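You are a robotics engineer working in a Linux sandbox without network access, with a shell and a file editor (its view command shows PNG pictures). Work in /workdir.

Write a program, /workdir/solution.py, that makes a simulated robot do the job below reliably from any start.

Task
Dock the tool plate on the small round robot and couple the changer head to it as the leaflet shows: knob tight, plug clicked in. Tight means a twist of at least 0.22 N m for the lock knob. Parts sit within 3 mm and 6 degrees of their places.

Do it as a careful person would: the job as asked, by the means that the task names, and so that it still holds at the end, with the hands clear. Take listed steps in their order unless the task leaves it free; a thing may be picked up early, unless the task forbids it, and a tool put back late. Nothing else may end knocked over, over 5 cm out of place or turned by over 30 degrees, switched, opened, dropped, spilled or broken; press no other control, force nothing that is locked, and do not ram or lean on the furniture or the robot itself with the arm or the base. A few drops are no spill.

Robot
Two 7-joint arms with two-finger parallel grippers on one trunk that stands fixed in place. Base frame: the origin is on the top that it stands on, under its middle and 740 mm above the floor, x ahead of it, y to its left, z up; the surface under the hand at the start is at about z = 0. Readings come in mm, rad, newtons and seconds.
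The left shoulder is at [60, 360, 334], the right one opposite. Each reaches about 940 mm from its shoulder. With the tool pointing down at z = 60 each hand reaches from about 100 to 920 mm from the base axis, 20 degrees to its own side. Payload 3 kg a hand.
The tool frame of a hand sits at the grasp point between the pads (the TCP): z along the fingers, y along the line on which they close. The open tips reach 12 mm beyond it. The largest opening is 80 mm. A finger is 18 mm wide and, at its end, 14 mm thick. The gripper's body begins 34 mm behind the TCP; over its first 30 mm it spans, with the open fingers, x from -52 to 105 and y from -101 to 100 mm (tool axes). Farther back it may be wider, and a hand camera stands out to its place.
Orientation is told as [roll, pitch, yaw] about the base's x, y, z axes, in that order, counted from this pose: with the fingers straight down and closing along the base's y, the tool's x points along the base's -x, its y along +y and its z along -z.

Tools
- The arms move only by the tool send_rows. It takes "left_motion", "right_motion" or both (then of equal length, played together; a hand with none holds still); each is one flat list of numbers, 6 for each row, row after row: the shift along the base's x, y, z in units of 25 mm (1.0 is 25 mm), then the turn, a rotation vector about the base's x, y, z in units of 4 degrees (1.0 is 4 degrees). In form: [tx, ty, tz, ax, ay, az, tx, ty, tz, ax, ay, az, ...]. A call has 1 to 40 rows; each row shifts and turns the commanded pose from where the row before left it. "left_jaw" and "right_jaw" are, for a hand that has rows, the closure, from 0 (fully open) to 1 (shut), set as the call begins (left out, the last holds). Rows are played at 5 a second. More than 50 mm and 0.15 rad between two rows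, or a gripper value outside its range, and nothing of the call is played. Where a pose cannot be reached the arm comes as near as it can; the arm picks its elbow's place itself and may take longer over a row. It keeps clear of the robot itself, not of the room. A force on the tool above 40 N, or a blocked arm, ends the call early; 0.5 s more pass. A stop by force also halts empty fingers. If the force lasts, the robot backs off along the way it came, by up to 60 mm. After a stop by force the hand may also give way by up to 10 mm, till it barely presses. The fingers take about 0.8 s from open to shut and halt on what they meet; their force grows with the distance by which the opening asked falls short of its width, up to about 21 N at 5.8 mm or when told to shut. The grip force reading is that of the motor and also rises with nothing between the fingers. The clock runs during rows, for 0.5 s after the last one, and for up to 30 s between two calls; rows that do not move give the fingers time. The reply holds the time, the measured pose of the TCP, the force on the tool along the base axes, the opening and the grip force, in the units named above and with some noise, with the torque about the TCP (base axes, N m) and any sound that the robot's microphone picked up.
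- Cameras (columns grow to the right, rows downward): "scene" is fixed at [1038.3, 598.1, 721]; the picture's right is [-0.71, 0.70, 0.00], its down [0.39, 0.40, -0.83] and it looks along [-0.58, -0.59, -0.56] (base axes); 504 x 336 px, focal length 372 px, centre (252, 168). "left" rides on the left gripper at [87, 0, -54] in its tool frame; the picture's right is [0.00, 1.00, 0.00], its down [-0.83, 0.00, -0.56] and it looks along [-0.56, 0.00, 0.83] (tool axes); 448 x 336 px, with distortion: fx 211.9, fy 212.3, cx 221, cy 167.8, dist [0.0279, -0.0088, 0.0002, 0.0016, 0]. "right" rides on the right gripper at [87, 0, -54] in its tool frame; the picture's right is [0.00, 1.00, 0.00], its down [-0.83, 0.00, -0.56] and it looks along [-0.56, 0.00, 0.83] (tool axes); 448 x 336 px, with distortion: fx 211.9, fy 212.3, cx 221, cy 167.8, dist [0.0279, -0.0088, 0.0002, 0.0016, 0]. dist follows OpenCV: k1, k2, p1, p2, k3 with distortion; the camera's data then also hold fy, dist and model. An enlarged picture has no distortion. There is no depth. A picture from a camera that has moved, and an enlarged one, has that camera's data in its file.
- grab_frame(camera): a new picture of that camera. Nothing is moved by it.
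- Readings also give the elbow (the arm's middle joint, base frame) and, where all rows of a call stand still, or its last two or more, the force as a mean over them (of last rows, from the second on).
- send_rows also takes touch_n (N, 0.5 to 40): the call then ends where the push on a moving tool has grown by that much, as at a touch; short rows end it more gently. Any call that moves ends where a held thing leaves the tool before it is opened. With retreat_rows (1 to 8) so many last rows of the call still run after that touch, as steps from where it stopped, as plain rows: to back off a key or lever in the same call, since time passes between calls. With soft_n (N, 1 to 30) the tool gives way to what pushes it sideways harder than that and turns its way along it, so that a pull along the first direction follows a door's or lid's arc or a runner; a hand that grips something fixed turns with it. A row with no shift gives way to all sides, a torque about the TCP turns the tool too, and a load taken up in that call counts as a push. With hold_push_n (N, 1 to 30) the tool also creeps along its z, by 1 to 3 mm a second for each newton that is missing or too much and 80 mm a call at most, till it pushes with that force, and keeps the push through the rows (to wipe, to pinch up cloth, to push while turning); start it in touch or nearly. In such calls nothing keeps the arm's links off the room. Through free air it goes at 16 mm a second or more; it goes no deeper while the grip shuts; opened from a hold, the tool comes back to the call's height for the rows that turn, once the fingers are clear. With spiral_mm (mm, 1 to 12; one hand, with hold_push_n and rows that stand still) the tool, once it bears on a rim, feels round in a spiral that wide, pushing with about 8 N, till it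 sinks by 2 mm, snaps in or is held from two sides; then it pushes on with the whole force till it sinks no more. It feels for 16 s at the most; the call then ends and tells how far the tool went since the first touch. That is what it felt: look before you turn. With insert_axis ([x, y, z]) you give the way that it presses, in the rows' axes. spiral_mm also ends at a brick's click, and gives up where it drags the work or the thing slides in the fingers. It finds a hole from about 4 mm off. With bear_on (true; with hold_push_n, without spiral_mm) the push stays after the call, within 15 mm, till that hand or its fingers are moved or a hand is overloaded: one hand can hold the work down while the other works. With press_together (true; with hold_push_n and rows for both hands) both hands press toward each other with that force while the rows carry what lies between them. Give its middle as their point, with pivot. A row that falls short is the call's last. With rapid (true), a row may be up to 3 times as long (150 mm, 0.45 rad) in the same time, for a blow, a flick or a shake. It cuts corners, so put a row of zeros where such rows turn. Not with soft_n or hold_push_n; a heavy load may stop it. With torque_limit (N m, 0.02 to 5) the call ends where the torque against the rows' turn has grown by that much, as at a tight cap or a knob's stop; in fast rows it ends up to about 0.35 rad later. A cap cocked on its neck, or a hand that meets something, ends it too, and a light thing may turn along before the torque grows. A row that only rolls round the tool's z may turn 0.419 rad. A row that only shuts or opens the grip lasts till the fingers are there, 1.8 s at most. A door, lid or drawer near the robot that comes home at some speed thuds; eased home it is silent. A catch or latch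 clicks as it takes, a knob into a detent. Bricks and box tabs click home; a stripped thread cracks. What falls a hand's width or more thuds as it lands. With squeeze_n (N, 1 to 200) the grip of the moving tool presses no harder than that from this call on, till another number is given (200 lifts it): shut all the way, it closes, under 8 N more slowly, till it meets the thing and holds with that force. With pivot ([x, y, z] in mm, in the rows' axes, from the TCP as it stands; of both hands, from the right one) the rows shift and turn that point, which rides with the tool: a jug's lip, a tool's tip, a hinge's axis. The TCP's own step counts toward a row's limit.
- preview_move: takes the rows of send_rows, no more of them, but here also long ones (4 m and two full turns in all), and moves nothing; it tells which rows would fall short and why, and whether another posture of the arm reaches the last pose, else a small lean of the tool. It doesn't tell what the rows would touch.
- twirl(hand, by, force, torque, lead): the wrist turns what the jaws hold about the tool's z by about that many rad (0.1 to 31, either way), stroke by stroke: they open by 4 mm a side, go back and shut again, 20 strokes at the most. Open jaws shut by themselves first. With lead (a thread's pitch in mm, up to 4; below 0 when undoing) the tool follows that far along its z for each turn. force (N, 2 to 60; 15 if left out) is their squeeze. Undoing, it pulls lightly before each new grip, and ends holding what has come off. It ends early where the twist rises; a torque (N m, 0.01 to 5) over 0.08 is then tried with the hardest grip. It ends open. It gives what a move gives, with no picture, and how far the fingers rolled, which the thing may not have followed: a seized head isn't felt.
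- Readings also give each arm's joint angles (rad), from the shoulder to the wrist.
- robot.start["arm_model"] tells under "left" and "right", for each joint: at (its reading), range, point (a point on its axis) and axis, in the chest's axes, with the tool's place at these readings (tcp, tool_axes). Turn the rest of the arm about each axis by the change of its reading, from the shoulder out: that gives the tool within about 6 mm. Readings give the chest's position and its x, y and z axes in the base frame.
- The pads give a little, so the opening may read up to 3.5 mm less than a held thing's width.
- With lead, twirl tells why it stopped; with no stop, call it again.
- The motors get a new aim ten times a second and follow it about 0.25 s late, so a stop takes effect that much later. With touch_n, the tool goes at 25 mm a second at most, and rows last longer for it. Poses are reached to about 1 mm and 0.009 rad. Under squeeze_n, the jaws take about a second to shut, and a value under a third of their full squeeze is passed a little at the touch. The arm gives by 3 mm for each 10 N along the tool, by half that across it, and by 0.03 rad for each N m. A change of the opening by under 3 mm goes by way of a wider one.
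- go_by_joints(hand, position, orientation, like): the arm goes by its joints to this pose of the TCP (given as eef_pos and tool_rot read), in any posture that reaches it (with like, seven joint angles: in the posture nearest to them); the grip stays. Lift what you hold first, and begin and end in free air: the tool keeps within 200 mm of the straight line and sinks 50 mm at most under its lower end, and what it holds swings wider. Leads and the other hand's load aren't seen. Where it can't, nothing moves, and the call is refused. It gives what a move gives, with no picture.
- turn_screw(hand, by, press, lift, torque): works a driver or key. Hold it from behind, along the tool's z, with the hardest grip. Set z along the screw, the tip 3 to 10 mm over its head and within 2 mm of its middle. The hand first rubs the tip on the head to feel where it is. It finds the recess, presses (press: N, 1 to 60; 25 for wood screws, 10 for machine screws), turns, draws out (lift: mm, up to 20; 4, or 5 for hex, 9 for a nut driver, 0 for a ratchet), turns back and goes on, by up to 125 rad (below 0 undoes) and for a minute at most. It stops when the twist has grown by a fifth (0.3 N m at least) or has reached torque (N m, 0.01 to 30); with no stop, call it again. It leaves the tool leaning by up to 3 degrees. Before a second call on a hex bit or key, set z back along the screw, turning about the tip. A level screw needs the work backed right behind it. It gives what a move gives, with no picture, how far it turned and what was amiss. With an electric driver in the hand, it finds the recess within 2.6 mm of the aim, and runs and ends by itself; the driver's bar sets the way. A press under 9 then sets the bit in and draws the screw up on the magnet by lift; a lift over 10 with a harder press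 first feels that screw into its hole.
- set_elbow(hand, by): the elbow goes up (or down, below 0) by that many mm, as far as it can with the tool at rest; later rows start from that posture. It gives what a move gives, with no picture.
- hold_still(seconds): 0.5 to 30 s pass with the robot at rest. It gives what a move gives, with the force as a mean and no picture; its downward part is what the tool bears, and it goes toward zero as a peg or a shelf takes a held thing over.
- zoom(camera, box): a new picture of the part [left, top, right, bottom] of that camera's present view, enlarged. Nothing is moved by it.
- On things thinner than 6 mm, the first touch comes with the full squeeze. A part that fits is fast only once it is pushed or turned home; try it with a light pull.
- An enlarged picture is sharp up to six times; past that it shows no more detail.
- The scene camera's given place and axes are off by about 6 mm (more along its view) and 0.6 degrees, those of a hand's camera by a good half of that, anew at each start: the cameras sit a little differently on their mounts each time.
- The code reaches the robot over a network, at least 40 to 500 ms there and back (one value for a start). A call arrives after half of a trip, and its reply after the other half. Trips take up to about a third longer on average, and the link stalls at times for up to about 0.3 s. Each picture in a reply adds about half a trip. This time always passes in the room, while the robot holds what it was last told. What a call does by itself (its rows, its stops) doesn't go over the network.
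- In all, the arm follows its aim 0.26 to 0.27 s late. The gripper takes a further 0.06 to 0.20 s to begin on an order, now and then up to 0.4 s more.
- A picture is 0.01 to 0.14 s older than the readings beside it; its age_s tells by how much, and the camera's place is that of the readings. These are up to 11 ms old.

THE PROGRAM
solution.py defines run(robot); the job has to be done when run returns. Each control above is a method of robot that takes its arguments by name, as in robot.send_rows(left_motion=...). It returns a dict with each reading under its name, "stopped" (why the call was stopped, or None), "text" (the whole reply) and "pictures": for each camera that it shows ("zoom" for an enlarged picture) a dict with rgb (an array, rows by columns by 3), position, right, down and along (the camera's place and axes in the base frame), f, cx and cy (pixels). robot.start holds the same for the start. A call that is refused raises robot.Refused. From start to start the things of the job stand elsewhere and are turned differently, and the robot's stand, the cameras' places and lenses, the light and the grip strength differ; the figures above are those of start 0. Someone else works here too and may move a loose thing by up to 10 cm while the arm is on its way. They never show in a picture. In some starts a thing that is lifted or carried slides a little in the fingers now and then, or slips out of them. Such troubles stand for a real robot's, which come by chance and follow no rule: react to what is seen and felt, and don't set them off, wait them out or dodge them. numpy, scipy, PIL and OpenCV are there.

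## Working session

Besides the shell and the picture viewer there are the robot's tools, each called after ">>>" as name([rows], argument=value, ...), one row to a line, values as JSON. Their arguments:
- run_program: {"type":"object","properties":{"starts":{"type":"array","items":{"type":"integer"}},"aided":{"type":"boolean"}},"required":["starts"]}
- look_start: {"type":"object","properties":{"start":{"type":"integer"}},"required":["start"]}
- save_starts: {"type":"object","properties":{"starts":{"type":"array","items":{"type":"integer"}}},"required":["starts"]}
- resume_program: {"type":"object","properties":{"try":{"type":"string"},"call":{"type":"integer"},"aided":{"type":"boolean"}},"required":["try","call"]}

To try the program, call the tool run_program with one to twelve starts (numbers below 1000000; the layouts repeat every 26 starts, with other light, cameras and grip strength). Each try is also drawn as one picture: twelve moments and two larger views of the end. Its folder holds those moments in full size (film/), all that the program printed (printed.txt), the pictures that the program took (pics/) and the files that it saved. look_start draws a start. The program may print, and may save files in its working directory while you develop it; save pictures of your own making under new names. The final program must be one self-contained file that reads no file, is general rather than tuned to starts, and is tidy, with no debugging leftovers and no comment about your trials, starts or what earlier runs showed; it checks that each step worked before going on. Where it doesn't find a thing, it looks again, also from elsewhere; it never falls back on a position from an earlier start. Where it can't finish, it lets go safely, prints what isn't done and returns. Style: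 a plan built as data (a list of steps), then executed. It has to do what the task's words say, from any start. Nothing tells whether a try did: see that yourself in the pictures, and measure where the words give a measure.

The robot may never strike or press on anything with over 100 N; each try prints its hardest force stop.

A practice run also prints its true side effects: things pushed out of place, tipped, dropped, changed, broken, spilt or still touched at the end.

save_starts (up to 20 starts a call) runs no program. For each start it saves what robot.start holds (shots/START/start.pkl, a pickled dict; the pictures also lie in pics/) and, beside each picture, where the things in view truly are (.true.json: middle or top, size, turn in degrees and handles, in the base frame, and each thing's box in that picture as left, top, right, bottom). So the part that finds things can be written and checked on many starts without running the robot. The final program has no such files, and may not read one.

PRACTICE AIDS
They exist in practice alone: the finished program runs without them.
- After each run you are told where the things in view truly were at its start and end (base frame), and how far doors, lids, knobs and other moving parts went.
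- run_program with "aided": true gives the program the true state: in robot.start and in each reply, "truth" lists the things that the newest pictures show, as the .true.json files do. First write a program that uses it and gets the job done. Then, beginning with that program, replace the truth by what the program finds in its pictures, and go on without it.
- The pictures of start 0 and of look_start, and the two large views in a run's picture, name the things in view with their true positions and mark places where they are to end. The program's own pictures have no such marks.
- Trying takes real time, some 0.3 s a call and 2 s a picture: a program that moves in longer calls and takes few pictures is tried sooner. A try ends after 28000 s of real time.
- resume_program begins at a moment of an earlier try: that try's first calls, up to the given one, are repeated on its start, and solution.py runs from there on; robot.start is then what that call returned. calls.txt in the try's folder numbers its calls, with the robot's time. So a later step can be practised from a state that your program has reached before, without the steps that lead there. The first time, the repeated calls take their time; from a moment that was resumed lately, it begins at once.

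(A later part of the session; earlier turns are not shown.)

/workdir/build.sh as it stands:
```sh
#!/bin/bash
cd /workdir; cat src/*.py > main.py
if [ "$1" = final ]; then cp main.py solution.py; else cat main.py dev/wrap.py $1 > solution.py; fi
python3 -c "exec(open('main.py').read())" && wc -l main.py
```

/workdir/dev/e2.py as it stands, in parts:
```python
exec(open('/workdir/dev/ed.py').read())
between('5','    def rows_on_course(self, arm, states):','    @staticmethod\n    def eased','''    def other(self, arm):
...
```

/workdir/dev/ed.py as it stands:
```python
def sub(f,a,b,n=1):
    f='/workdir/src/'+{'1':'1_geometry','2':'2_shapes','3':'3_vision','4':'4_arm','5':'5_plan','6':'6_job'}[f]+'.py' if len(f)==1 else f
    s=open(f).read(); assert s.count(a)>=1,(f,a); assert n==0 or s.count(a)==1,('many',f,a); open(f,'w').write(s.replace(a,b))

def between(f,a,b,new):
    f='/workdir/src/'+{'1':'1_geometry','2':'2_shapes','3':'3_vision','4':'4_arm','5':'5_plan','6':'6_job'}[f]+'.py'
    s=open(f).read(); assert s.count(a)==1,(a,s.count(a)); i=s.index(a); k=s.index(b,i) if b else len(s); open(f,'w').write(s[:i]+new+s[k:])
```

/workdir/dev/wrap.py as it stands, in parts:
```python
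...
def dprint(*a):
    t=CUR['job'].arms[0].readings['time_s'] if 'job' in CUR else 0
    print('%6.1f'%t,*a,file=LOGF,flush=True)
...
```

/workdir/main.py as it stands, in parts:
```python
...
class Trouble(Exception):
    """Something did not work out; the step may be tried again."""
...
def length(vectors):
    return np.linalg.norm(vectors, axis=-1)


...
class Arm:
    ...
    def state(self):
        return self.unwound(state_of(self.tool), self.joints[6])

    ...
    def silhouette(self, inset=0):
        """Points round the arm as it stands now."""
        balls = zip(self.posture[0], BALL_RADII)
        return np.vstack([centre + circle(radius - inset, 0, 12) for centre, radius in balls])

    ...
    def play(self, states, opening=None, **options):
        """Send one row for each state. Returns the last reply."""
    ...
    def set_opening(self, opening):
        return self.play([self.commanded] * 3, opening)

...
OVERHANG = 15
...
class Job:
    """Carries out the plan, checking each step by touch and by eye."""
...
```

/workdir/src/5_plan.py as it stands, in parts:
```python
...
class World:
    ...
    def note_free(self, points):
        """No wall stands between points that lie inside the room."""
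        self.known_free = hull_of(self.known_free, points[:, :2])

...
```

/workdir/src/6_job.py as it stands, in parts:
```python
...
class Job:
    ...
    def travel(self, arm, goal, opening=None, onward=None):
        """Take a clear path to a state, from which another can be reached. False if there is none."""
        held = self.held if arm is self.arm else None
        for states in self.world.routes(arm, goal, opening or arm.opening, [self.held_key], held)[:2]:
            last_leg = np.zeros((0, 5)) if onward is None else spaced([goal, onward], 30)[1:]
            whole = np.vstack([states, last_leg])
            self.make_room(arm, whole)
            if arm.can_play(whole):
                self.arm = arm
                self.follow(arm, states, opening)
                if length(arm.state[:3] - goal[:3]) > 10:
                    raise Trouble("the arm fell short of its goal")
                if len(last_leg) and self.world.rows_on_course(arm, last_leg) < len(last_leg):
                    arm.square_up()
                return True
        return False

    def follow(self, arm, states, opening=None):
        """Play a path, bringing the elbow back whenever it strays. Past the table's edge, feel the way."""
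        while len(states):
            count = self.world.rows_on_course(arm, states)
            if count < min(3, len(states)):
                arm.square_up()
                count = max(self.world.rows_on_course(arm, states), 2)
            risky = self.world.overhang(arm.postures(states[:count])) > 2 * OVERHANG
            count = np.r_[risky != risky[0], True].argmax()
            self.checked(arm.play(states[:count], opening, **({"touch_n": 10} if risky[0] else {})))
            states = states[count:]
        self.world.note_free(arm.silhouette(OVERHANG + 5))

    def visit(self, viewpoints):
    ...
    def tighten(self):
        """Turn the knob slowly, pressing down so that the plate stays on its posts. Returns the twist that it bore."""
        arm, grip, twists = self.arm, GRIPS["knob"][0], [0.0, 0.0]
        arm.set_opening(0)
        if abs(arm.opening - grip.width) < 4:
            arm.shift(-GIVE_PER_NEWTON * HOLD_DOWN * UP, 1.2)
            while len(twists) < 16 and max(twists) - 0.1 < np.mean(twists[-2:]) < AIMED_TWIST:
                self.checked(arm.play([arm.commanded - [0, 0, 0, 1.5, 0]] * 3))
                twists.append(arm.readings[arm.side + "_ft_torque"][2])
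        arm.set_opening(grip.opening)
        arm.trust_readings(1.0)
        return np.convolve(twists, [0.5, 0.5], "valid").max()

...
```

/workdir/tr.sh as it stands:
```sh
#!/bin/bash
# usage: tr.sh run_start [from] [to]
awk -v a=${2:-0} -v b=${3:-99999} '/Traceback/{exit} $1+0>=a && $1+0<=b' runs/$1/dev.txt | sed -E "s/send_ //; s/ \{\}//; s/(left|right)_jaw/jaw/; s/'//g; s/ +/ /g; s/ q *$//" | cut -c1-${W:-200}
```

```bash
cd /workdir && python3 - <<'E'
exec(open('/workdir/dev/ed.py').read())
sub('6','''max(twists) - 0.1 < np.mean(twists[-2:]) < AIMED_TWIST''','''np.mean(twists[-2:]) < AIMED_TWIST''')
E
W=330 ./tr.sh 024_start119 345 405
```

```text
 349.7 pic 44 left
 349.7 => inspect head@[54.9, -156.5, -0.0] y89.0 t0.0 s0.83 cpu 2.8
 349.7 => find cpu 6.3
 349.7 approach 55
 349.7 park right 35
 349.7 r 9 [350.6, 141.3, 469.5] [0.3, 0.0, 60.1] F [0.2, -0.8, 0.3] w 0.0
 356.1 go_by r 0 {hand: right, position: [350.18000000000006, 141.9963139364821, 469.85], orientation: [0.0014999998862909036, 9.462860897091474e-07, 1.0477382855221893], like: [0.8198481848479208, 0.05827559700081247, 0.23486806456224835, 1.644276176381504, -0.013691232103225558, 1.4406314625427417, 0.008533346254302368]} [350.
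 358.1 go_by r 0 {hand: right, position: [350.18000000000006, 141.9963139364821, 469.85], orientation: [0.0014999998862909036, 9.462860897091474e-07, 1.0477382855221893], like: [1.0465737586157697, 0.05670810091503207, -2.92605876668526e-06, 1.6443227500743243, -5.160818853259581e-07, 1.440547952020554, -0.001003586216952694]} [
 359.6 l 17 {jaw: 0.07} [55.1, -155.0, 72.0] [0.0, 5.3, -91.0] F [-0.6, 0.3, -0.8] w 73.6 q [1.2, 0.4, 0.4, 2.3, -0.3, 0.6, 0.2] 
 364.0 => approach left c63 [55.0, -156.0, 17.0, -91.0, 5.0] w54 dTrue cpu 1.1
 364.0 pick head left c63 [55.0, -156.0, 17.0, -91.0, 5.0] w54 dTrue
 364.0 look_again head
 364.0 pic 45 left
 364.0 => look_again head@[54.8, -156.6, -0.0] y89.1 t0.0 s0.89 cpu 0.3
 364.0 l 1 [55.0, -155.3, 62.8] [0.0, 5.3, -91.0] F [0.2, 0.3, -0.3] w 73.6
 365.2 l 1 [54.3, -157.0, 64.3] [0.2, 4.8, -91.0] F [-0.6, 0.2, 0.3] w 73.6
 366.0 l 10 {touch_n: 6} [53.3, -155.1, 17.5] [0.1, 4.9, -91.0] F [0.1, 0.2, 0.5] w 73.6
 368.6 look_again head
 368.6 pic 46 left
 368.6 => look_again head@[54.6, -156.5, -0.0] y89.2 t0.0 s0.85 cpu 0.3
 368.6 l 1 [53.7, -155.1, 17.7] [0.2, 4.8, -90.9] F [-0.6, -0.4, -0.1] w 73.6
 369.8 l 1 [53.2, -156.6, 16.8] [0.0, 5.3, -90.5] F [0.1, -0.1, -0.4] w 73.6
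 370.6 l 1 [54.4, -156.2, 16.7] [-0.5, 5.1, -91.0] F [0.1, 0.1, -1.2] w 73.6
 371.4 l 3 {jaw: 1.0} [54.7, -155.8, 16.6] [-0.1, 4.8, -90.9] F [-0.1, -0.2, -1.3] w 53.9
 373.1 l 3 [56.4, -156.0, 72.3] [-0.1, 4.9, -91.0] F [0.3, 0.0, -3.3] w 53.9
 374.2 => fetch cpu 8.8
 374.2 approach 60
 374.2 park right 35
 374.2 park right -39.53352188745323
 374.2 r 11 [630.5, -260.4, 464.5] [0.3, -0.4, 99.9] F [0.4, -0.1, -1.0] w 0.0 q [0.4, 0.1, -0.3, 1.7, 0.0, 1.4, -1.6] 
 378.8 l 19 [55.0, -157.3, 90.7] [-0.1, 4.9, -90.9] F [-0.7, -0.1, -4.3] w 53.9 q [1.2, 0.4, 0.4, 2.3, -0.3, 0.6, 0.2] [left hand out of reach, approached as far as the arm can: row 1 (row 1: the arm would meet the other arm; short by 10.0 mm and 0.0 rad)]
 379.9 TROUBLE approach the arm fell short of its goal
 379.9 TROUBLE line_up the arm fell short of its goal
 379.9 TROUBLE set_in the arm fell short of its goal
 379.9 recover
 379.9 l 6 {touch_n: 15} [54.6, -156.8, 145.2] [-0.1, 4.9, -90.9] F [0.9, 0.2, -3.7] w 53.9
 383.1 set_in head
 383.1 line_up head
 383.1 approach 60
 383.1 park right 35
 383.1 park right 25.788788426995552
 383.1 l 17 [396.8, -79.0, 214.1] [0.0, 4.7, 0.0] F [0.4, -0.9, -3.6] w 53.9 q [0.9, 0.2, 0.0, 2.1, 0.1, 0.9, 0.8] 
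 388.5 => approach left c12 [399.0, -80.0, 157.0, 0.0, 5.0] wNone dTrue cpu 1.3
 388.5 l 2 {touch_n: 5} [398.9, -79.1, 206.3] [0.0, 4.7, 0.4] F [-0.5, 0.0, -4.1] w 53.9
 389.6 look_in_hand
 389.6 pic 47 left
 389.6 => look_in_hand head@[-0.8, -0.2, 16.8] y0.0 t175.5 s0.88 lean 4.5 cpu 2.4
 389.6 adjust plate 
 389.6 => adjust plate@[399.6, -80.4, 124.0] y-179.8 t0.0 s0.86 cpu 0.0
 389.6 l 1 {touch_n: 5} [399.5, -79.4, 198.8] [0.0, 4.7, 0.4] F [0.1, 0.1, -3.6] w 53.9
 392.9 l 1 [399.6, -79.2, 199.5] [0.0, 4.8, 0.4] F [0.0, -0.3, -4.3] w 53.9
 393.7 l 1 [398.5, -79.7, 198.9] [0.2, 4.3, 0.4] F [0.2, -0.3, -3.2] w 53.9
 394.5 l 1 [400.1, -79.9, 198.9] [0.0, 4.7, -0.1] F [-1.0, 0.8, -3.9] w 53.9
 395.3 l 1 [399.2, -80.2, 198.7] [0.0, 4.7, 0.4] F [-0.1, 0.9, -4.0] w 53.9
 396.1 => line_up cpu 3.8
 396.1 lower head 8
 396.1 l 23 {touch_n: 8} [399.8, -80.7, 156.6] [0.0, 4.7, 0.4] F [-1.2, 0.3, -2.1] w 53.9 q [0.9, 0.3, -0.0, 2.2, 0.1, 0.7, 0.8] TOUCH 
 401.5 => lower foot 139.8 seat 140.0 cpu 0.0
 401.5 l 1 [399.4, -79.5, 156.9] [0.1, 4.4, 0.5] F [0.2, -0.7, -1.7] w 53.9
 402.3 let_go
 402.3 l 3 {jaw: 0.18} [399.3, -79.6, 155.7] [0.1, 4.4, 0.4] F [0.3, 0.6, -0.4] w 66.0
 403.7 l 3 [399.7, -79.9, 211.2] [0.1, 4.3, 0.4] F [-0.9, 0.0, 0.4] w 66.0
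 404.9 confirm head
 404.9 pic 48 left
 404.9 => confirm head@[399.9, -80.1, 140.0] y-179.7 t0.0 s0.83 seat [399.6 -80.4 140. ] cpu 0.5
 404.9 => set_in cpu 4.4
 404.9 screw_on knob
 404.9 line_up knob
 404.9 fetch knob
 404.9 find knob
 404.9 approach 55
 404.9 l 12 {jaw: 0.31} [593.2, 134.8, 69.9] [-0.2, -0.1, -0.2] F [-0.2, -0.2, -0.3] w 54.8 q [0.6, 0.5, -0.2, 2.1, 0.2, 0.5, 0.3] 
```

```bash
cd /workdir && python3 - <<'E'
exec(open('/workdir/dev/ed.py').read())
sub('6','''                self.follow(arm, states, opening)
                if length(arm.state[:3] - goal[:3]) > 10:
                    raise Trouble("the arm fell short of its goal")
''','''                if not self.follow(arm, states, opening):
                    raise Trouble("the arm fell short of its goal")
''')
sub('6','''        """Play a path, bringing the elbow back whenever it strays. Past the table's edge, feel the way."""''','''        """Play a path, bringing the elbow back whenever it strays. False if the arm falls short."""''')
sub('6','''            states = states[count:]
        self.world.note_free(arm.silhouette(OVERHANG + 5))
''','''            if length(arm.state[:3] - states[count - 1, :3]) > 10:
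                return False
            states = states[count:]
        self.world.note_free(arm.silhouette(OVERHANG + 5))
        return True
''')
E
./build.sh; cat dev/truth.py | head -50; cat > dev/a48.py <<'E'
import glob,pickle,os,numpy as np,re
for r in sorted(glob.glob('runs/01[2-7]_*')+glob.glob('runs/02[24]_*')):
    if not os.path.exists(r+'/log.pkl'): continue
    txt=open(r+'/dev.txt').read()
    ev=[(float(m.group(1)),m.group(2)) for m in re.finditer(r'^ *([\d.]+) +TROUBLE (?:set_in|screw_on|click_in) the (plate|head|knob) has left',txt,re.M)]
    if not ev: continue
    L=pickle.load(open(r+'/log.pkl','rb'))
    for t,k in ev:
        name={'plate':'oval tool plate','head':'changer head','knob':'lock knob'}[k]
        m=[x for x in L['moves'] if x[3]['time_s']<=t][-1]; h=m[1]
        tv={int(a):float(b) for b,a in re.findall(r'^ *([\d.]+) +pic (\d+)',txt,re.M)}
        seen=[x for i,v in enumerate(L['views']) if tv.get(i,0)>=t and v['truth'] for x in v['truth'] if x['name']==name][:1]
        print(r[5:],t,k,'from',np.round(m[3][h+'_eef_pos']),[{a:x[a] for a in x if a in('middle','size','turn','tilt')} for x in seen],'heard',m[3].get('heard'))
E
python3 dev/a48.py
```

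```text
2064 main.py
NAMES={'blue rest post':'blue post','orange rest post':'orange post','oval tool plate':'plate','guide pin':'pin','changer head':'head','lock knob':'knob','code plug':'plug','leaflet':'leaflet','small round robot':'round robot','peg holder':'holder'}
def true_thing(t):
    n=NAMES[t['name']]; c=np.array(t['centre'],float); T=pose((c[0],c[1],t['foot_top_z'][0]),t['yaw'])
    if n=='head': T=T@pose((2,0,0))
    return Thing(n,T)
def true_things(lists):
    seen={}
    for L in lists:
        for t in L: seen[(t['name'],tuple(np.round(np.array(t['centre'][:2])/4).astype(int)) if 'pin' in t['name'] else 0)]=t
    out={};k=0
    for t in seen.values():
        th=true_thing(t)
        if th.name=='pin': k+=1; out['pin %d'%k]=th
        else: out[th.name]=th
    return out
def shot_things(i): return true_things([json.load(open('/workdir/shots/%d/pics/000_%s.true.json'%(i,c)))['things'] for c in ('scene','left','right')])
class FR:
    def __init__(s,i): s.start=pickle.load(open('/workdir/shots/%d/start.pkl'%i,'rb'))
SEATS=[('blue post',(-38,0,88)),('orange post',(38,0,88)),('plate',(0,0,124)),('pin 1',(-20,15,128)),('pin 2',(20,15,128)),('head',(0,0,140)),('knob',(0,0,166)),('plug',(64,0,156))]
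def shot_view(i,c):
    s=pickle.load(open('/workdir/shots/%d/start.pkl'%i,'rb')); p=dict(s['pictures'][c]); hand=None
    if c!='scene':
        K=np.array([[p['f'],0,p['cx']-.5],[0,p['fy'],p['cy']-.5],[0,0,1]]); p['rgb']=cv2.undistort(p['rgb'],K,p['dist'])
        hand=Thing('hand',pose(s[c+'_eef_pos'])@TOOL_DOWN,hand_shape(80,False))
    return View(p,Camera(FR(i),c),hand)
013_start1 202.3 plate from [303. 141.  90.] [{'size': [104.0, 54.0, 54.0], 'tilt': 0}] heard None
013_start11 372.2 head from [ 541. -366.   70.] [{'size': [168.0, 54.0, 26.0], 'tilt': 0}] heard None
013_start16 354.1 head from [232. -93. 216.] [{'size': [168.0, 54.0, 26.0], 'tilt': 0}] heard thud
013_start2 206.2 plate from [ 349. -291.   92.] [{'size': [104.0, 54.0, 54.0], 'tilt': 0}] heard None
013_start2 273.8 plate from [ 430. -400.   91.] [{'size': [104.0, 54.0, 54.0], 'tilt': 0}] heard None
014_start30 301.4 head from [ 479. -466.  243.] [{'size': [168.0, 54.0, 26.0], 'tilt': 0}] heard thud
014_start31 349.5 head from [ 113. -110.  241.] [{'size': [168.0, 54.0, 26.0], 'tilt': 0}] heard thud
014_start36 196.5 plate from [344.  42.  92.] [{'size': [104.0, 54.0, 54.0], 'tilt': 0}] heard None
014_start44 213.7 plate from [ 309. -388.  240.] [{'size': [104.0, 54.0, 54.0], 'tilt': 0}] heard thud
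015_start36 330.9 head from [ 498. -243.  217.] [{'size': [168.0, 54.0, 26.0], 'tilt': 0}] heard thud
015_start40 381.0 head from [ 507. -282.  240.] [{'size': [168.0, 54.0, 26.0], 'tilt': 0}] heard thud
015_start40 403.2 head from [ 535. -334.  242.] [{'size': [168.0, 54.0, 26.0], 'tilt': 0}] heard thud
015_start60 168.8 plate from [154.  -7.  90.] [{'size': [104.0, 54.0, 54.0], 'tilt': 0}] heard None
015_start60 321.2 knob from [ 807. -144.   71.] [{'size': [36.0, 36.0, 18.0], 'tilt': 0}] heard None
015_start64 191.6 plate from [442. 170.  90.] [{'size': [104.0, 54.0, 54.0], 'tilt': 0}] heard None
015_start64 214.0 plate from [440. 169.  92.] [{'size': [104.0, 54.0, 54.0], 'tilt': 0}] heard None
016_start53 228.3 plate from [363.  59. 194.] [{'size': [104.0, 54.0, 54.0], 'tilt': 0}] heard thud
017_start67 382.0 head from [ 267. -110.  214.] [{'size': [168.0, 54.0, 26.0], 'tilt': 0}] heard thud
017_start69 224.7 plate from [405.  69. 195.] [{'size': [104.0, 54.0, 54.0], 'tilt': 0}] heard thud
017_start69 257.4 plate from [377. 113.  91.] [{'size': [104.0, 54.0, 54.0], 'tilt': 0}] heard None
017_start84 341.0 head from [138. -30.  72.] [{'size': [168.0, 54.0, 26.0], 'tilt': 0}] heard None
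017_start86 314.4 head from [307.  92. 189.] [{'size': [168.0, 54.0, 26.0], 'tilt': 0}] heard None
022_start67 338.5 plate from [213.  66.  91.] [{'size': [104.0, 54.0, 54.0], 'tilt': 0}] heard None
022_start69 398.9 head from [209. -68. 217.] [{'size': [168.0, 54.0, 26.0], 'tilt': 0}] heard thud
```

```bash
cd /workdir && grep -l Traceback runs/*/dev.txt; for f in $(grep -l Traceback runs/*/dev.txt); do tail -3 $f | cut -c1-150; done; cp -r src src_025; cat > dev/stress.py <<'E'

# ======================= DEV: forced drops
_follow=Job.follow; DROPPED=set(); RNG={}
def follow(self,arm,states,opening=None):
    rng=RNG.setdefault('r',np.random.default_rng(int(abs(self.arms[0].robot.start['left_eef_pos'][0])*1000)))
    if self.held and arm is self.arm and self.held_key not in DROPPED and len(states)>4:
        DROPPED.add(self.held_key)
        if rng.random()<0.5:
            n=int(rng.integers(1,len(states)-1)); _follow(self,arm,states[:n],opening)
            dprint('FORCED DROP',self.held_key,arm.state.round()); print('forced drop',self.held_key,arm.state[:3].round())
            arm.play(states[n:n+3],self.grip.width+8); arm.set_opening(0)
            raise Trouble('forced')
    return _follow(self,arm,states,opening)
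Job.follow=follow
E
./build.sh dev/stress.py
```

```text
runs/009_start0/dev.txt
runs/009_start4/dev.txt
runs/010_start0/dev.txt
runs/010_start2/dev.txt
runs/010_start4/dev.txt
    raise Trouble(reply["stopped"])
<run_path>.Trouble: stopped in row 6 (right hand): the force on the tool passed its limit at 42 N (the readings are from after the stop); the commande

    raise Trouble("the round robot's rings are not to be seen")
<run_path>.Trouble: the round robot's rings are not to be seen

    raise Trouble("no clear way for the arm")
<run_path>.Trouble: no clear way for the arm

    raise Trouble(reply["stopped"])
<run_path>.Trouble: stopped in row 19 (right hand): the force on the tool passed its limit at 40 N (the readings are from after the stop) (hand on the

    raise Trouble(reply["stopped"])
<run_path>.Trouble: stopped in row 11 (left hand): the force on the tool passed its limit at 46 N (the readings are from after the stop); the commande

2064 main.py
```

>>> run_program(starts=[130,132,133,134,136,137,139,141,142,144,146,149], aided=true)

```text
start 130: the program ran to its end; ended at 845 s after 373 calls; force stops 0; side effects: none; picture: runs/025_start130/film.png
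truly, at the start (base frame, mm): blue rest post middle [593.0, -148.0, 25.0], turned 31.0 degrees; orange rest post middle [674.0, 76.0, 25.0], turned -37.0 degrees; oval tool plate middle [169.0, 127.0, 27.0], turned 38.0 degrees; guide pin middle [820.0, -92.0, 18.0], turned -58.0 degrees; guide pin middle [481.0, -268.0, 18.0], turned 168.0 degrees; changer head middle [157.0, -74.0, 13.0], turned -146.0 degrees; lock knob middle [576.0, 35.0, 9.0], turned -46.0 degrees; code plug middle [620.0, 140.0, 22.0], turned -117.0 degrees; small round robot middle [400.0, -80.0, 50.0], turned -180.0 degrees; peg holder middle [670.0, -60.0, 9.0], turned -180.0 degrees; leaflet middle [736.0, -381.0, 133.0], turned -172.0 degrees
truly, at the end (base frame, mm): blue rest post middle [438.0, -80.0, 113.0], turned -10.0 degrees; orange rest post middle [362.0, -80.0, 113.0], turned -35.0 degrees; oval tool plate middle [400.0, -80.0, 151.0], turned -180.0 degrees; guide pin middle [380.0, -95.0, 146.0], turned -147.0 degrees; changer head middle [402.0, -79.0, 153.0], turned -180.0 degrees; lock knob middle [400.0, -80.0, 175.0], turned -44.0 degrees; code plug middle [336.0, -80.0, 178.0], turned -34.0 degrees; leaflet middle [736.0, -381.0, 133.0], turned -172.0 degrees; small round robot middle [400.0, -80.0, 50.0], turned 180.0 degrees; peg holder middle [670.0, -60.0, 9.0], turned -180.0 degrees
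forced drop blue post [ 506. -110.  170.]
blue post: forced
blue post: done
orange post: done
plate: done
pin 1: done
pin 2: done
head: done
knob: tightened with 0.35 N m
knob: done
forced drop plug [516.  61. 241.]
plug: forced
plug: done
The job is done.
cpu 170 s 272 MB

start 132: the program ran to its end; ended at 773 s after 511 calls; force stops 0; side effects: none; picture: runs/025_start132/film.png
truly, at the start (base frame, mm): blue rest post middle [525.0, 357.0, 25.0], turned -151.0 degrees; orange rest post middle [241.0, 66.0, 25.0], turned -159.0 degrees; oval tool plate middle [348.0, -291.0, 27.0], turned -128.0 degrees; guide pin middle [498.0, 124.0, 18.0], turned 18.0 degrees; guide pin middle [343.0, 352.0, 18.0], turned 138.0 degrees; changer head middle [575.0, -292.0, 13.0], turned -57.0 degrees; lock knob middle [144.0, 34.0, 9.0], turned 85.0 degrees; code plug middle [551.0, 134.0, 22.0], turned -10.0 degrees; peg holder middle [410.0, 220.0, 9.0], turned -90.0 degrees; small round robot middle [430.0, -50.0, 50.0], turned -90.0 degrees; leaflet middle [715.0, 309.0, 133.0], turned -93.0 degrees
truly, at the end (base frame, mm): blue rest post middle [430.0, -12.0, 113.0], turned 163.0 degrees; orange rest post middle [430.0, -88.0, 113.0], turned 117.0 degrees; oval tool plate middle [294.0, -203.0, 17.0], turned 3.0 degrees; guide pin middle [499.0, 124.0, 18.0], turned 18.0 degrees; guide pin middle [343.0, 352.0, 18.0], turned 138.0 degrees; changer head middle [575.0, -292.0, 13.0], turned -57.0 degrees; lock knob middle [144.0, 34.0, 9.0], turned 85.0 degrees; code plug middle [551.0, 134.0, 22.0], turned -10.0 degrees; leaflet middle [715.0, 309.0, 133.0], turned -93.0 degrees; small round robot middle [430.0, -50.0, 50.0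], turned -90.0 degrees
forced drop blue post [480. 188. 168.]
blue post: forced
blue post: the blue post has left the fingers
blue post: the blue post has left the fingers
blue post: done
forced drop orange post [405. -67. 170.]
orange post: forced
orange post: done
forced drop plate [ 357. -189.  195.]
plate: forced
plate: the plate is not to be seen
plate: the plate is not to be seen
plate: the plate is not to be seen
Not done: plate, pin 1, pin 2, head, knob, plug
cpu 213 s 287 MB

start 133: the program ran to its end; ended at 2076 s after 1000 calls; force stops 0; side effects: none; picture: runs/025_start133/film.png
truly, at the start (base frame, mm): blue rest post middle [689.0, 96.0, 25.0], turned -78.0 degrees; orange rest post middle [754.0, -186.0, 25.0], turned -28.0 degrees; oval tool plate middle [507.0, 152.0, 27.0], turned -153.0 degrees; guide pin middle [757.0, -137.0, 18.0], turned -165.0 degrees; guide pin middle [776.0, 49.0, 18.0], turned -31.0 degrees; changer head middle [269.0, -46.0, 13.0], turned 54.0 degrees; lock knob middle [672.0, -208.0, 9.0], turned 147.0 degrees; code plug middle [620.0, 123.0, 22.0], turned -131.0 degrees; small round robot middle [500.0, -80.0, 50.0], turned -180.0 degrees; leaflet middle [741.0, -386.0, 133.0], turned -173.0 degrees; peg holder middle [770.0, -60.0, 9.0], turned -180.0 degrees
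truly, at the end (base frame, mm): blue rest post middle [538.0, -80.0, 113.0], turned 28.0 degrees; orange rest post middle [462.0, -80.0, 113.0], turned 103.0 degrees; oval tool plate middle [501.0, -80.0, 151.0], turned 180.0 degrees; guide pin middle [521.0, -95.0, 146.0], turned -167.0 degrees; guide pin middle [481.0, -95.0, 146.0], turned -44.0 degrees; changer head middle [503.0, -79.0, 153.0], turned 180.0 degrees; lock knob middle [215.0, -157.0, 9.0], turned -145.0 degrees; code plug middle [620.0, 123.0, 22.0], turned -131.0 degrees; leaflet middle [741.0, -386.0, 133.0], turned -173.0 degrees; small round robot middle [500.0, -80.0, 50.0], turned 180.0 degrees
blue post: done
forced drop orange post [ 592. -128.  239.]
orange post: forced
orange post: done
plate: done
forced drop pin 1 [ 556. -104.  190.]
pin 1: forced
pin 1: done
pin 2: done
head: done
forced drop knob [ 557. -124.  215.]
knob: forced
knob: no good grip on the knob
knob: no good grip on the knob
knob: the knob is not where it was
knob: no good grip on the knob
knob: no good grip on the knob
knob: the knob has left the fingers
knob: the knob is not to be seen
knob: the knob is not to be seen
Not done: knob, plug
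cpu 832 s 358 MB

start 134: the program ran to its end; ended at 990 s after 661 calls; force stops 0; side effects: none; picture: runs/025_start134/film.png
truly, at the start (base frame, mm): blue rest post middle [499.0, -17.0, 25.0], turned -69.0 degrees; orange rest post middle [173.0, -120.0, 25.0], turned 177.0 degrees; guide pin middle [252.0, 43.0, 18.0], turned 161.0 degrees; guide pin middle [490.0, 146.0, 18.0], turned 177.0 degrees; changer head middle [489.0, -487.0, 13.0], turned -37.0 degrees; lock knob middle [150.0, -192.0, 9.0], turned 64.0 degrees; code plug middle [440.0, 59.0, 22.0], turned 35.0 degrees; leaflet middle [669.0, -50.0, 133.0], turned -103.0 degrees; small round robot middle [380.0, -200.0, 50.0], turned -90.0 degrees; peg holder middle [360.0, 70.0, 9.0], turned -90.0 degrees
truly, at the end (base frame, mm): blue rest post middle [380.0, -162.0, 113.0], turned 124.0 degrees; oval tool plate middle [380.0, -200.0, 151.0], turned -90.0 degrees; guide pin middle [395.0, -179.0, 146.0], turned -153.0 degrees; changer head middle [380.0, -197.0, 153.0], turned -90.0 degrees; lock knob middle [164.0, -158.0, 9.0], turned -32.0 degrees; code plug middle [440.0, 59.0, 22.0], turned 35.0 degrees
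forced drop blue post [ 396. -142.  171.]
blue post: forced
blue post: done
forced drop orange post [ 202. -137.  169.]
orange post: forced
orange post: done
plate: done
pin 1: done
forced drop pin 2 [ 393. -222.  240.]
pin 2: forced
pin 2: done
head: done
forced drop knob [ 181. -194.  216.]
knob: forced
knob: the knob is not to be seen
knob: the knob is not to be seen
knob: the knob is not to be seen
Not done: knob, plug
cpu 256 s 304 MB

start 136: the program ran to its end; ended at 911 s after 417 calls; force stops 0; side effects: none; picture: runs/025_start136/film.png
truly, at the start (base frame, mm): blue rest post middle [528.0, 149.0, 25.0], turned 42.0 degrees; orange rest post middle [584.0, 134.0, 25.0], turned -162.0 degrees; oval tool plate middle [303.0, 128.0, 27.0], turned -48.0 degrees; guide pin middle [436.0, 181.0, 18.0], turned 73.0 degrees; guide pin middle [504.0, -251.0, 18.0], turned -110.0 degrees; changer head middle [135.0, -28.0, 13.0], turned -49.0 degrees; lock knob middle [777.0, 31.0, 9.0], turned 134.0 degrees; code plug middle [592.0, 24.0, 22.0], turned 24.0 degrees; leaflet middle [763.0, -359.0, 133.0], turned 171.0 degrees; peg holder middle [670.0, -60.0, 9.0], turned -180.0 degrees; small round robot middle [400.0, -80.0, 50.0], turned -180.0 degrees
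truly, at the end (base frame, mm): blue rest post middle [438.0, -80.0, 113.0], turned -35.0 degrees; orange rest post middle [362.0, -80.0, 113.0], turned 168.0 degrees; oval tool plate middle [401.0, -80.0, 151.0], turned 179.0 degrees; guide pin middle [380.0, -94.0, 146.0], turned 51.0 degrees; changer head middle [403.0, -80.0, 153.0], turned 179.0 degrees; lock knob middle [401.0, -80.0, 175.0], turned 157.0 degrees; code plug middle [337.0, -79.0, 178.0], turned -94.0 degrees; small round robot middle [400.0, -80.0, 50.0], turned 180.0 degrees; peg holder middle [670.0, -60.0, 9.0], turned -180.0 degrees; leaflet middle [763.0, -359.0, 133.0], turned 171.0 degrees
blue post: the blue post has left the fingers
blue post: done
forced drop orange post [478.  31. 170.]
orange post: forced
orange post: done
plate: done
pin 1: done
pin 2: done
head: done
forced drop knob [429. -69. 215.]
knob: forced
knob: tightened with 0.36 N m
knob: done
plug: the plug has left the fingers
plug: done
The job is done.
cpu 181 s 273 MB

start 137: the program ran to its end; ended at 1422 s after 737 calls; force stops 0; side effects: none; picture: runs/025_start137/film.png
truly, at the start (base frame, mm): blue rest post middle [177.0, -196.0, 25.0], turned -54.0 degrees; orange rest post middle [406.0, 68.0, 25.0], turned 109.0 degrees; oval tool plate middle [269.0, -376.0, 27.0], turned 34.0 degrees; guide pin middle [45.0, -129.0, 18.0], turned 151.0 degrees; guide pin middle [76.0, 211.0, 18.0], turned -97.0 degrees; changer head middle [571.0, -189.0, 13.0], turned -152.0 degrees; lock knob middle [23.0, 197.0, 9.0], turned -23.0 degrees; code plug middle [99.0, -100.0, 22.0], turned 56.0 degrees; leaflet middle [476.0, 225.0, 133.0], turned -52.0 degrees; small round robot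 middle [339.0, -85.0, 50.0], turned -45.0 degrees
truly, at the end (base frame, mm): oval tool plate middle [339.0, -85.0, 151.0], turned -45.0 degrees; guide pin middle [336.0, -60.0, 146.0], turned 92.0 degrees; guide pin middle [227.0, 97.0, 6.0], turned -19.0 degrees; changer head middle [571.0, -189.0, 13.0], turned -152.0 degrees; lock knob middle [23.0, 197.0, 9.0], turned -23.0 degrees; code plug middle [99.0, -100.0, 22.0], turned 56.0 degrees; peg holder middle [134.0, 92.0, 9.0], turned -45.0 degrees; small round robot middle [339.0, -85.0, 50.0], turned -45.0 degrees; leaflet middle [476.0, 225.0, 133.0], turned -52.0 degrees
forced drop blue post [ 209. -163.  171.]
blue post: forced
blue post: done
orange post: done
forced drop plate [ 325. -138.  200.]
plate: forced
plate: done
pin 1: done
pin 2: the pin 2 is out of reach
forced drop pin 2 [264. 195. 169.]
pin 2: forced
pin 2: the pin 2 is not where it was
pin 2: the pin 2 is not where it was
pin 2: the pin 2 is not where it was
pin 2: the pin 2 is not where it was
pin 2: the pin 2 is not where it was
pin 2: the pin 2 is not where it was
pin 2: the pin 2 is not where it was
pin 2: the pin 2 is not where it was
pin 2: the pin 2 is not where it was
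pin 2: the pin 2 is not where it was
Not done: pin 2, head, knob, plug
cpu 656 s 283 MB

start 139: the program ran to its end; ended at 1295 s after 591 calls; force stops 0; side effects: none; picture: runs/025_start139/film.png
truly, at the start (base frame, mm): blue rest post middle [523.0, 64.0, 25.0], turned 165.0 degrees; orange rest post middle [163.0, 193.0, 25.0], turned -150.0 degrees; oval tool plate middle [285.0, -369.0, 27.0], turned -168.0 degrees; guide pin middle [455.0, 58.0, 18.0], turned -93.0 degrees; changer head middle [478.0, -333.0, 13.0], turned 23.0 degrees; lock knob middle [133.0, -187.0, 9.0], turned -165.0 degrees; code plug middle [168.0, -8.0, 22.0], turned -176.0 degrees; leaflet middle [661.0, 45.0, 133.0], turned -88.0 degrees; small round robot middle [380.0, -100.0, 50.0], turned -90.0 degrees; peg holder middle [360.0, 170.0, 9.0], turned -90.0 degrees
truly, at the end (base frame, mm): blue rest post middle [381.0, -62.0, 113.0], turned -124.0 degrees; oval tool plate middle [380.0, -100.0, 151.0], turned -90.0 degrees; guide pin middle [396.0, -79.0, 146.0], turned 33.0 degrees; guide pin middle [396.0, -120.0, 146.0], turned -124.0 degrees; changer head middle [381.0, -97.0, 153.0], turned -91.0 degrees; lock knob middle [380.0, -100.0, 175.0], turned 90.0 degrees; code plug middle [380.0, -163.0, 178.0], turned 116.0 degrees; small round robot middle [380.0, -100.0, 50.0], turned -90.0 degrees; leaflet middle [661.0, 45.0, 133.0], turned -88.0 degrees; peg holder middle [360.0, 170.0, 9.0], turned -90.0 degrees
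blue post: done
orange post: the orange post has left the fingers
orange post: the orange post has left the fingers
orange post: done
plate: the plate has left the fingers
plate: done
forced drop pin 1 [443.  26. 191.]
pin 1: forced
pin 1: done
pin 2: the pin 2 has left the fingers
pin 2: done
forced drop head [ 479. -331.  158.]
head: forced
head: the head has left the fingers
head: the head has left the fingers
head: done
knob: the knob has to be gripped anew
knob: tightened with 0.36 N m
knob: done
plug: the plug has left the fingers
forced drop plug [162. -26. 102.]
plug: forced
plug: done
The job is done.
cpu 308 s 280 MB

start 141: the program ran to its end; ended at 573 s after 438 calls; force stops 0; side effects: none; picture: runs/025_start141/film.png
truly, at the start (base frame, mm): blue rest post middle [488.0, 12.0, 25.0], turned 21.0 degrees; orange rest post middle [132.0, -96.0, 25.0], turned -128.0 degrees; oval tool plate middle [285.0, -425.0, 27.0], turned -69.0 degrees; guide pin middle [174.0, 73.0, 18.0], turned 18.0 degrees; guide pin middle [255.0, -225.0, 18.0], turned -56.0 degrees; changer head middle [540.0, -367.0, 13.0], turned 10.0 degrees; lock knob middle [266.0, -23.0, 9.0], turned -102.0 degrees; code plug middle [537.0, 142.0, 22.0], turned -144.0 degrees; leaflet middle [706.0, 68.0, 133.0], turned -85.0 degrees; small round robot middle [430.0, -150.0, 50.0], turned -90.0 degrees; peg holder middle [410.0, 120.0, 9.0], turned -90.0 degrees
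truly, at the end (base frame, mm): blue rest post middle [430.0, -109.0, 114.0], turned 34.0 degrees; oval tool plate middle [444.0, -160.0, 149.0], turned -93.0 degrees; guide pin middle [174.0, 73.0, 18.0], turned 18.0 degrees; changer head middle [540.0, -367.0, 13.0], turned 10.0 degrees; lock knob middle [266.0, -23.0, 9.0], turned -102.0 degrees; code plug middle [537.0, 142.0, 22.0], turned -144.0 degrees; small round robot middle [430.0, -150.0, 50.0], turned -90.0 degrees; peg holder middle [410.0, 120.0, 9.0], turned -90.0 degrees
blue post: done
forced drop orange post [ 297. -149.  172.]
orange post: forced
orange post: done
forced drop plate [ 433. -181.  239.]
plate: forced
plate: the plate is not to be seen
plate: the plate is not to be seen
plate: the plate is not to be seen
Not done: plate, pin 1, pin 2, head, knob, plug
cpu 182 s 272 MB

start 142: the program ran to its end; ended at 1347 s after 674 calls; force stops 0; side effects: none; picture: runs/025_start142/film.png
truly, at the start (base frame, mm): blue rest post middle [773.0, 25.0, 25.0], turned -95.0 degrees; orange rest post middle [324.0, 113.0, 25.0], turned -154.0 degrees; oval tool plate middle [442.0, 170.0, 27.0], turned 70.0 degrees; guide pin middle [604.0, 62.0, 18.0], turned 66.0 degrees; guide pin middle [572.0, 23.0, 18.0], turned -123.0 degrees; changer head middle [151.0, -101.0, 13.0], turned -179.0 degrees; lock knob middle [267.0, 104.0, 9.0], turned 97.0 degrees; code plug middle [651.0, -148.0, 22.0], turned 69.0 degrees; small round robot middle [400.0, -80.0, 50.0], turned -180.0 degrees; peg holder middle [670.0, -60.0, 9.0], turned -180.0 degrees; leaflet middle [778.0, -338.0, 133.0], turned 163.0 degrees
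truly, at the end (base frame, mm): blue rest post middle [438.0, -80.0, 113.0], turned -20.0 degrees; oval tool plate middle [400.0, -80.0, 151.0], turned -179.0 degrees; guide pin middle [420.0, -95.0, 146.0], turned 75.0 degrees; guide pin middle [380.0, -96.0, 146.0], turned -103.0 degrees; changer head middle [402.0, -81.0, 153.0], turned -178.0 degrees; lock knob middle [400.0, -80.0, 175.0], turned -77.0 degrees; code plug middle [336.0, -83.0, 178.0], turned -131.0 degrees; small round robot middle [400.0, -80.0, 50.0], turned 180.0 degrees; peg holder middle [670.0, -60.0, 9.0], turned -180.0 degrees; leaflet middle [778.0, -338.0, 133.0], turned 163.0 degrees
blue post: done
orange post: the orange post has left the fingers
orange post: done
forced drop plate [442. 171. 120.]
plate: forced
plate: done
pin 1: done
forced drop pin 2 [549.  11. 240.]
pin 2: forced
pin 2: the pin 2 has left the fingers
pin 2: the pin 2 has left the fingers
pin 2: the pin 2 is out of reach
pin 2: the pin 2 is not where it was
pin 2: done
forced drop head [ 148. -101.  105.]
head: forced
head: done
forced drop knob [386. -59. 215.]
knob: forced
knob: tightened with 0.36 N m
knob: done
forced drop plug [ 648. -147.  146.]
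plug: forced
plug: done
The job is done.
cpu 399 s 274 MB

start 144: the program ran to its end; ended at 746 s after 375 calls; force stops 0; side effects: none; picture: runs/025_start144/film.png
truly, at the start (base frame, mm): blue rest post middle [377.0, 295.0, 25.0], turned 43.0 degrees; orange rest post middle [592.0, 139.0, 25.0], turned 99.0 degrees; oval tool plate middle [206.0, -302.0, 27.0], turned 33.0 degrees; guide pin middle [493.0, 7.0, 18.0], turned -44.0 degrees; guide pin middle [320.0, 53.0, 18.0], turned -61.0 degrees; changer head middle [541.0, -344.0, 13.0], turned -11.0 degrees; lock knob middle [251.0, -42.0, 9.0], turned 116.0 degrees; code plug middle [559.0, 220.0, 22.0], turned 47.0 degrees; leaflet middle [744.0, 159.0, 133.0], turned -93.0 degrees; small round robot middle [430.0, -150.0, 50.0], turned -90.0 degrees; peg holder middle [410.0, 120.0, 9.0], turned -90.0 degrees
truly, at the end (base frame, mm): blue rest post middle [430.0, -112.0, 113.0], turned 150.0 degrees; orange rest post middle [430.0, -188.0, 113.0], turned 16.0 degrees; oval tool plate middle [430.0, -149.0, 151.0], turned -89.0 degrees; guide pin middle [445.0, -169.0, 146.0], turned -15.0 degrees; changer head middle [430.0, -147.0, 153.0], turned -90.0 degrees; lock knob middle [430.0, -149.0, 175.0], turned 178.0 degrees; code plug middle [430.0, -213.0, 178.0], turned -42.0 degrees; small round robot middle [430.0, -150.0, 50.0], turned -90.0 degrees; peg holder middle [410.0, 120.0, 9.0], turned -90.0 degrees
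blue post: done
orange post: done
plate: done
pin 1: done
pin 2: done
head: the head is not where it was
forced drop head [ 617. -338.  130.]
head: forced
head: done
knob: tightened with 0.36 N m
knob: done
forced drop plug [500.  19. 238.]
plug: forced
plug: done
The job is done.
cpu 165 s 284 MB

start 146: the program ran to its end; ended at 757 s after 368 calls; force stops 1, the hardest at 40 N; side effects: none; picture: runs/025_start146/film.png
truly, at the start (base frame, mm): blue rest post middle [662.0, -162.0, 25.0], turned -71.0 degrees; orange rest post middle [566.0, -28.0, 25.0], turned -170.0 degrees; oval tool plate middle [497.0, 158.0, 27.0], turned -18.0 degrees; guide pin middle [562.0, -159.0, 18.0], turned -177.0 degrees; guide pin middle [580.0, 226.0, 18.0], turned 3.0 degrees; changer head middle [191.0, -86.0, 13.0], turned 92.0 degrees; lock knob middle [589.0, -223.0, 9.0], turned -97.0 degrees; code plug middle [606.0, 72.0, 22.0], turned 91.0 degrees; leaflet middle [602.0, -378.0, 133.0], turned -179.0 degrees; small round robot middle [400.0, -80.0, 50.0], turned -180.0 degrees; peg holder middle [670.0, -60.0, 9.0], turned -180.0 degrees
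truly, at the end (base frame, mm): blue rest post middle [438.0, -80.0, 113.0], turned 79.0 degrees; orange rest post middle [362.0, -80.0, 113.0], turned 145.0 degrees; oval tool plate middle [401.0, -80.0, 151.0], turned 180.0 degrees; guide pin middle [380.0, -95.0, 146.0], turned -125.0 degrees; guide pin middle [420.0, -95.0, 146.0], turned 123.0 degrees; changer head middle [402.0, -80.0, 153.0], turned 180.0 degrees; lock knob middle [401.0, -80.0, 175.0], turned -84.0 degrees; code plug middle [336.0, -80.0, 178.0], turned 77.0 degrees; small round robot middle [400.0, -80.0, 50.0], turned 180.0 degrees; peg holder middle [670.0, -60.0, 9.0], turned -180.0 degrees; leaflet middle [602.0, -378.0, 133.0], turned -179.0 degrees
blue post: done
orange post: done
plate: the plate is not where it was
plate: the plate is not where it was
forced drop plate [423. 135. 193.]
plate: forced
plate: done
pin 1: done
pin 2: done
head: done
forced drop knob [ 492. -150.  214.]
knob: forced
knob: tightened with 0.35 N m
knob: done
plug: done
The job is done.
cpu 188 s 273 MB

start 149: the program ran to its end; ended at 1575 s after 903 calls; force stops 0; side effects: none; picture: runs/025_start149/film.png
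truly, at the start (base frame, mm): blue rest post middle [493.0, 38.0, 25.0], turned -92.0 degrees; orange rest post middle [338.0, 36.0, 25.0], turned -80.0 degrees; oval tool plate middle [340.0, -366.0, 27.0], turned 76.0 degrees; guide pin middle [273.0, -39.0, 18.0], turned 103.0 degrees; guide pin middle [288.0, 19.0, 18.0], turned 147.0 degrees; changer head middle [571.0, -404.0, 13.0], turned 94.0 degrees; lock knob middle [273.0, 84.0, 9.0], turned 81.0 degrees; code plug middle [482.0, 243.0, 22.0], turned 159.0 degrees; leaflet middle [718.0, 43.0, 133.0], turned -80.0 degrees; small round robot middle [430.0, -150.0, 50.0], turned -90.0 degrees; peg holder middle [410.0, 120.0, 9.0], turned -90.0 degrees
truly, at the end (base frame, mm): oval tool plate middle [430.0, -150.0, 151.0], turned -90.0 degrees; changer head middle [430.0, -148.0, 153.0], turned -90.0 degrees; lock knob middle [380.0, -85.0, 109.0], turned 33.0 degrees; code plug middle [482.0, 243.0, 22.0], turned 159.0 degrees; leaflet middle [718.0, 43.0, 133.0], turned -80.0 degrees; small round robot middle [430.0, -150.0, 50.0], turned -90.0 degrees; peg holder middle [410.0, 120.0, 9.0], turned -90.0 degrees
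forced drop blue post [444. -83. 152.]
blue post: forced
blue post: the blue post is not where it was
blue post: done
forced drop orange post [ 430. -190.  212.]
orange post: forced
orange post: done
forced drop plate [ 339. -367.  211.]
plate: forced
plate: done
forced drop pin 1 [289.  17. 108.]
pin 1: forced
pin 1: the pin 1 is out of reach
pin 1: the pin 1 is out of reach
pin 1: done
pin 2: done
forced drop head [ 571. -401.  185.]
head: forced
head: done
forced drop knob [ 393. -100.  216.]
knob: forced
knob: the knob is not to be seen
knob: the knob is not to be seen
knob: the knob is not where it was
knob: the knob is not to be seen
Not done: knob, plug
cpu 506 s 389 MB
```

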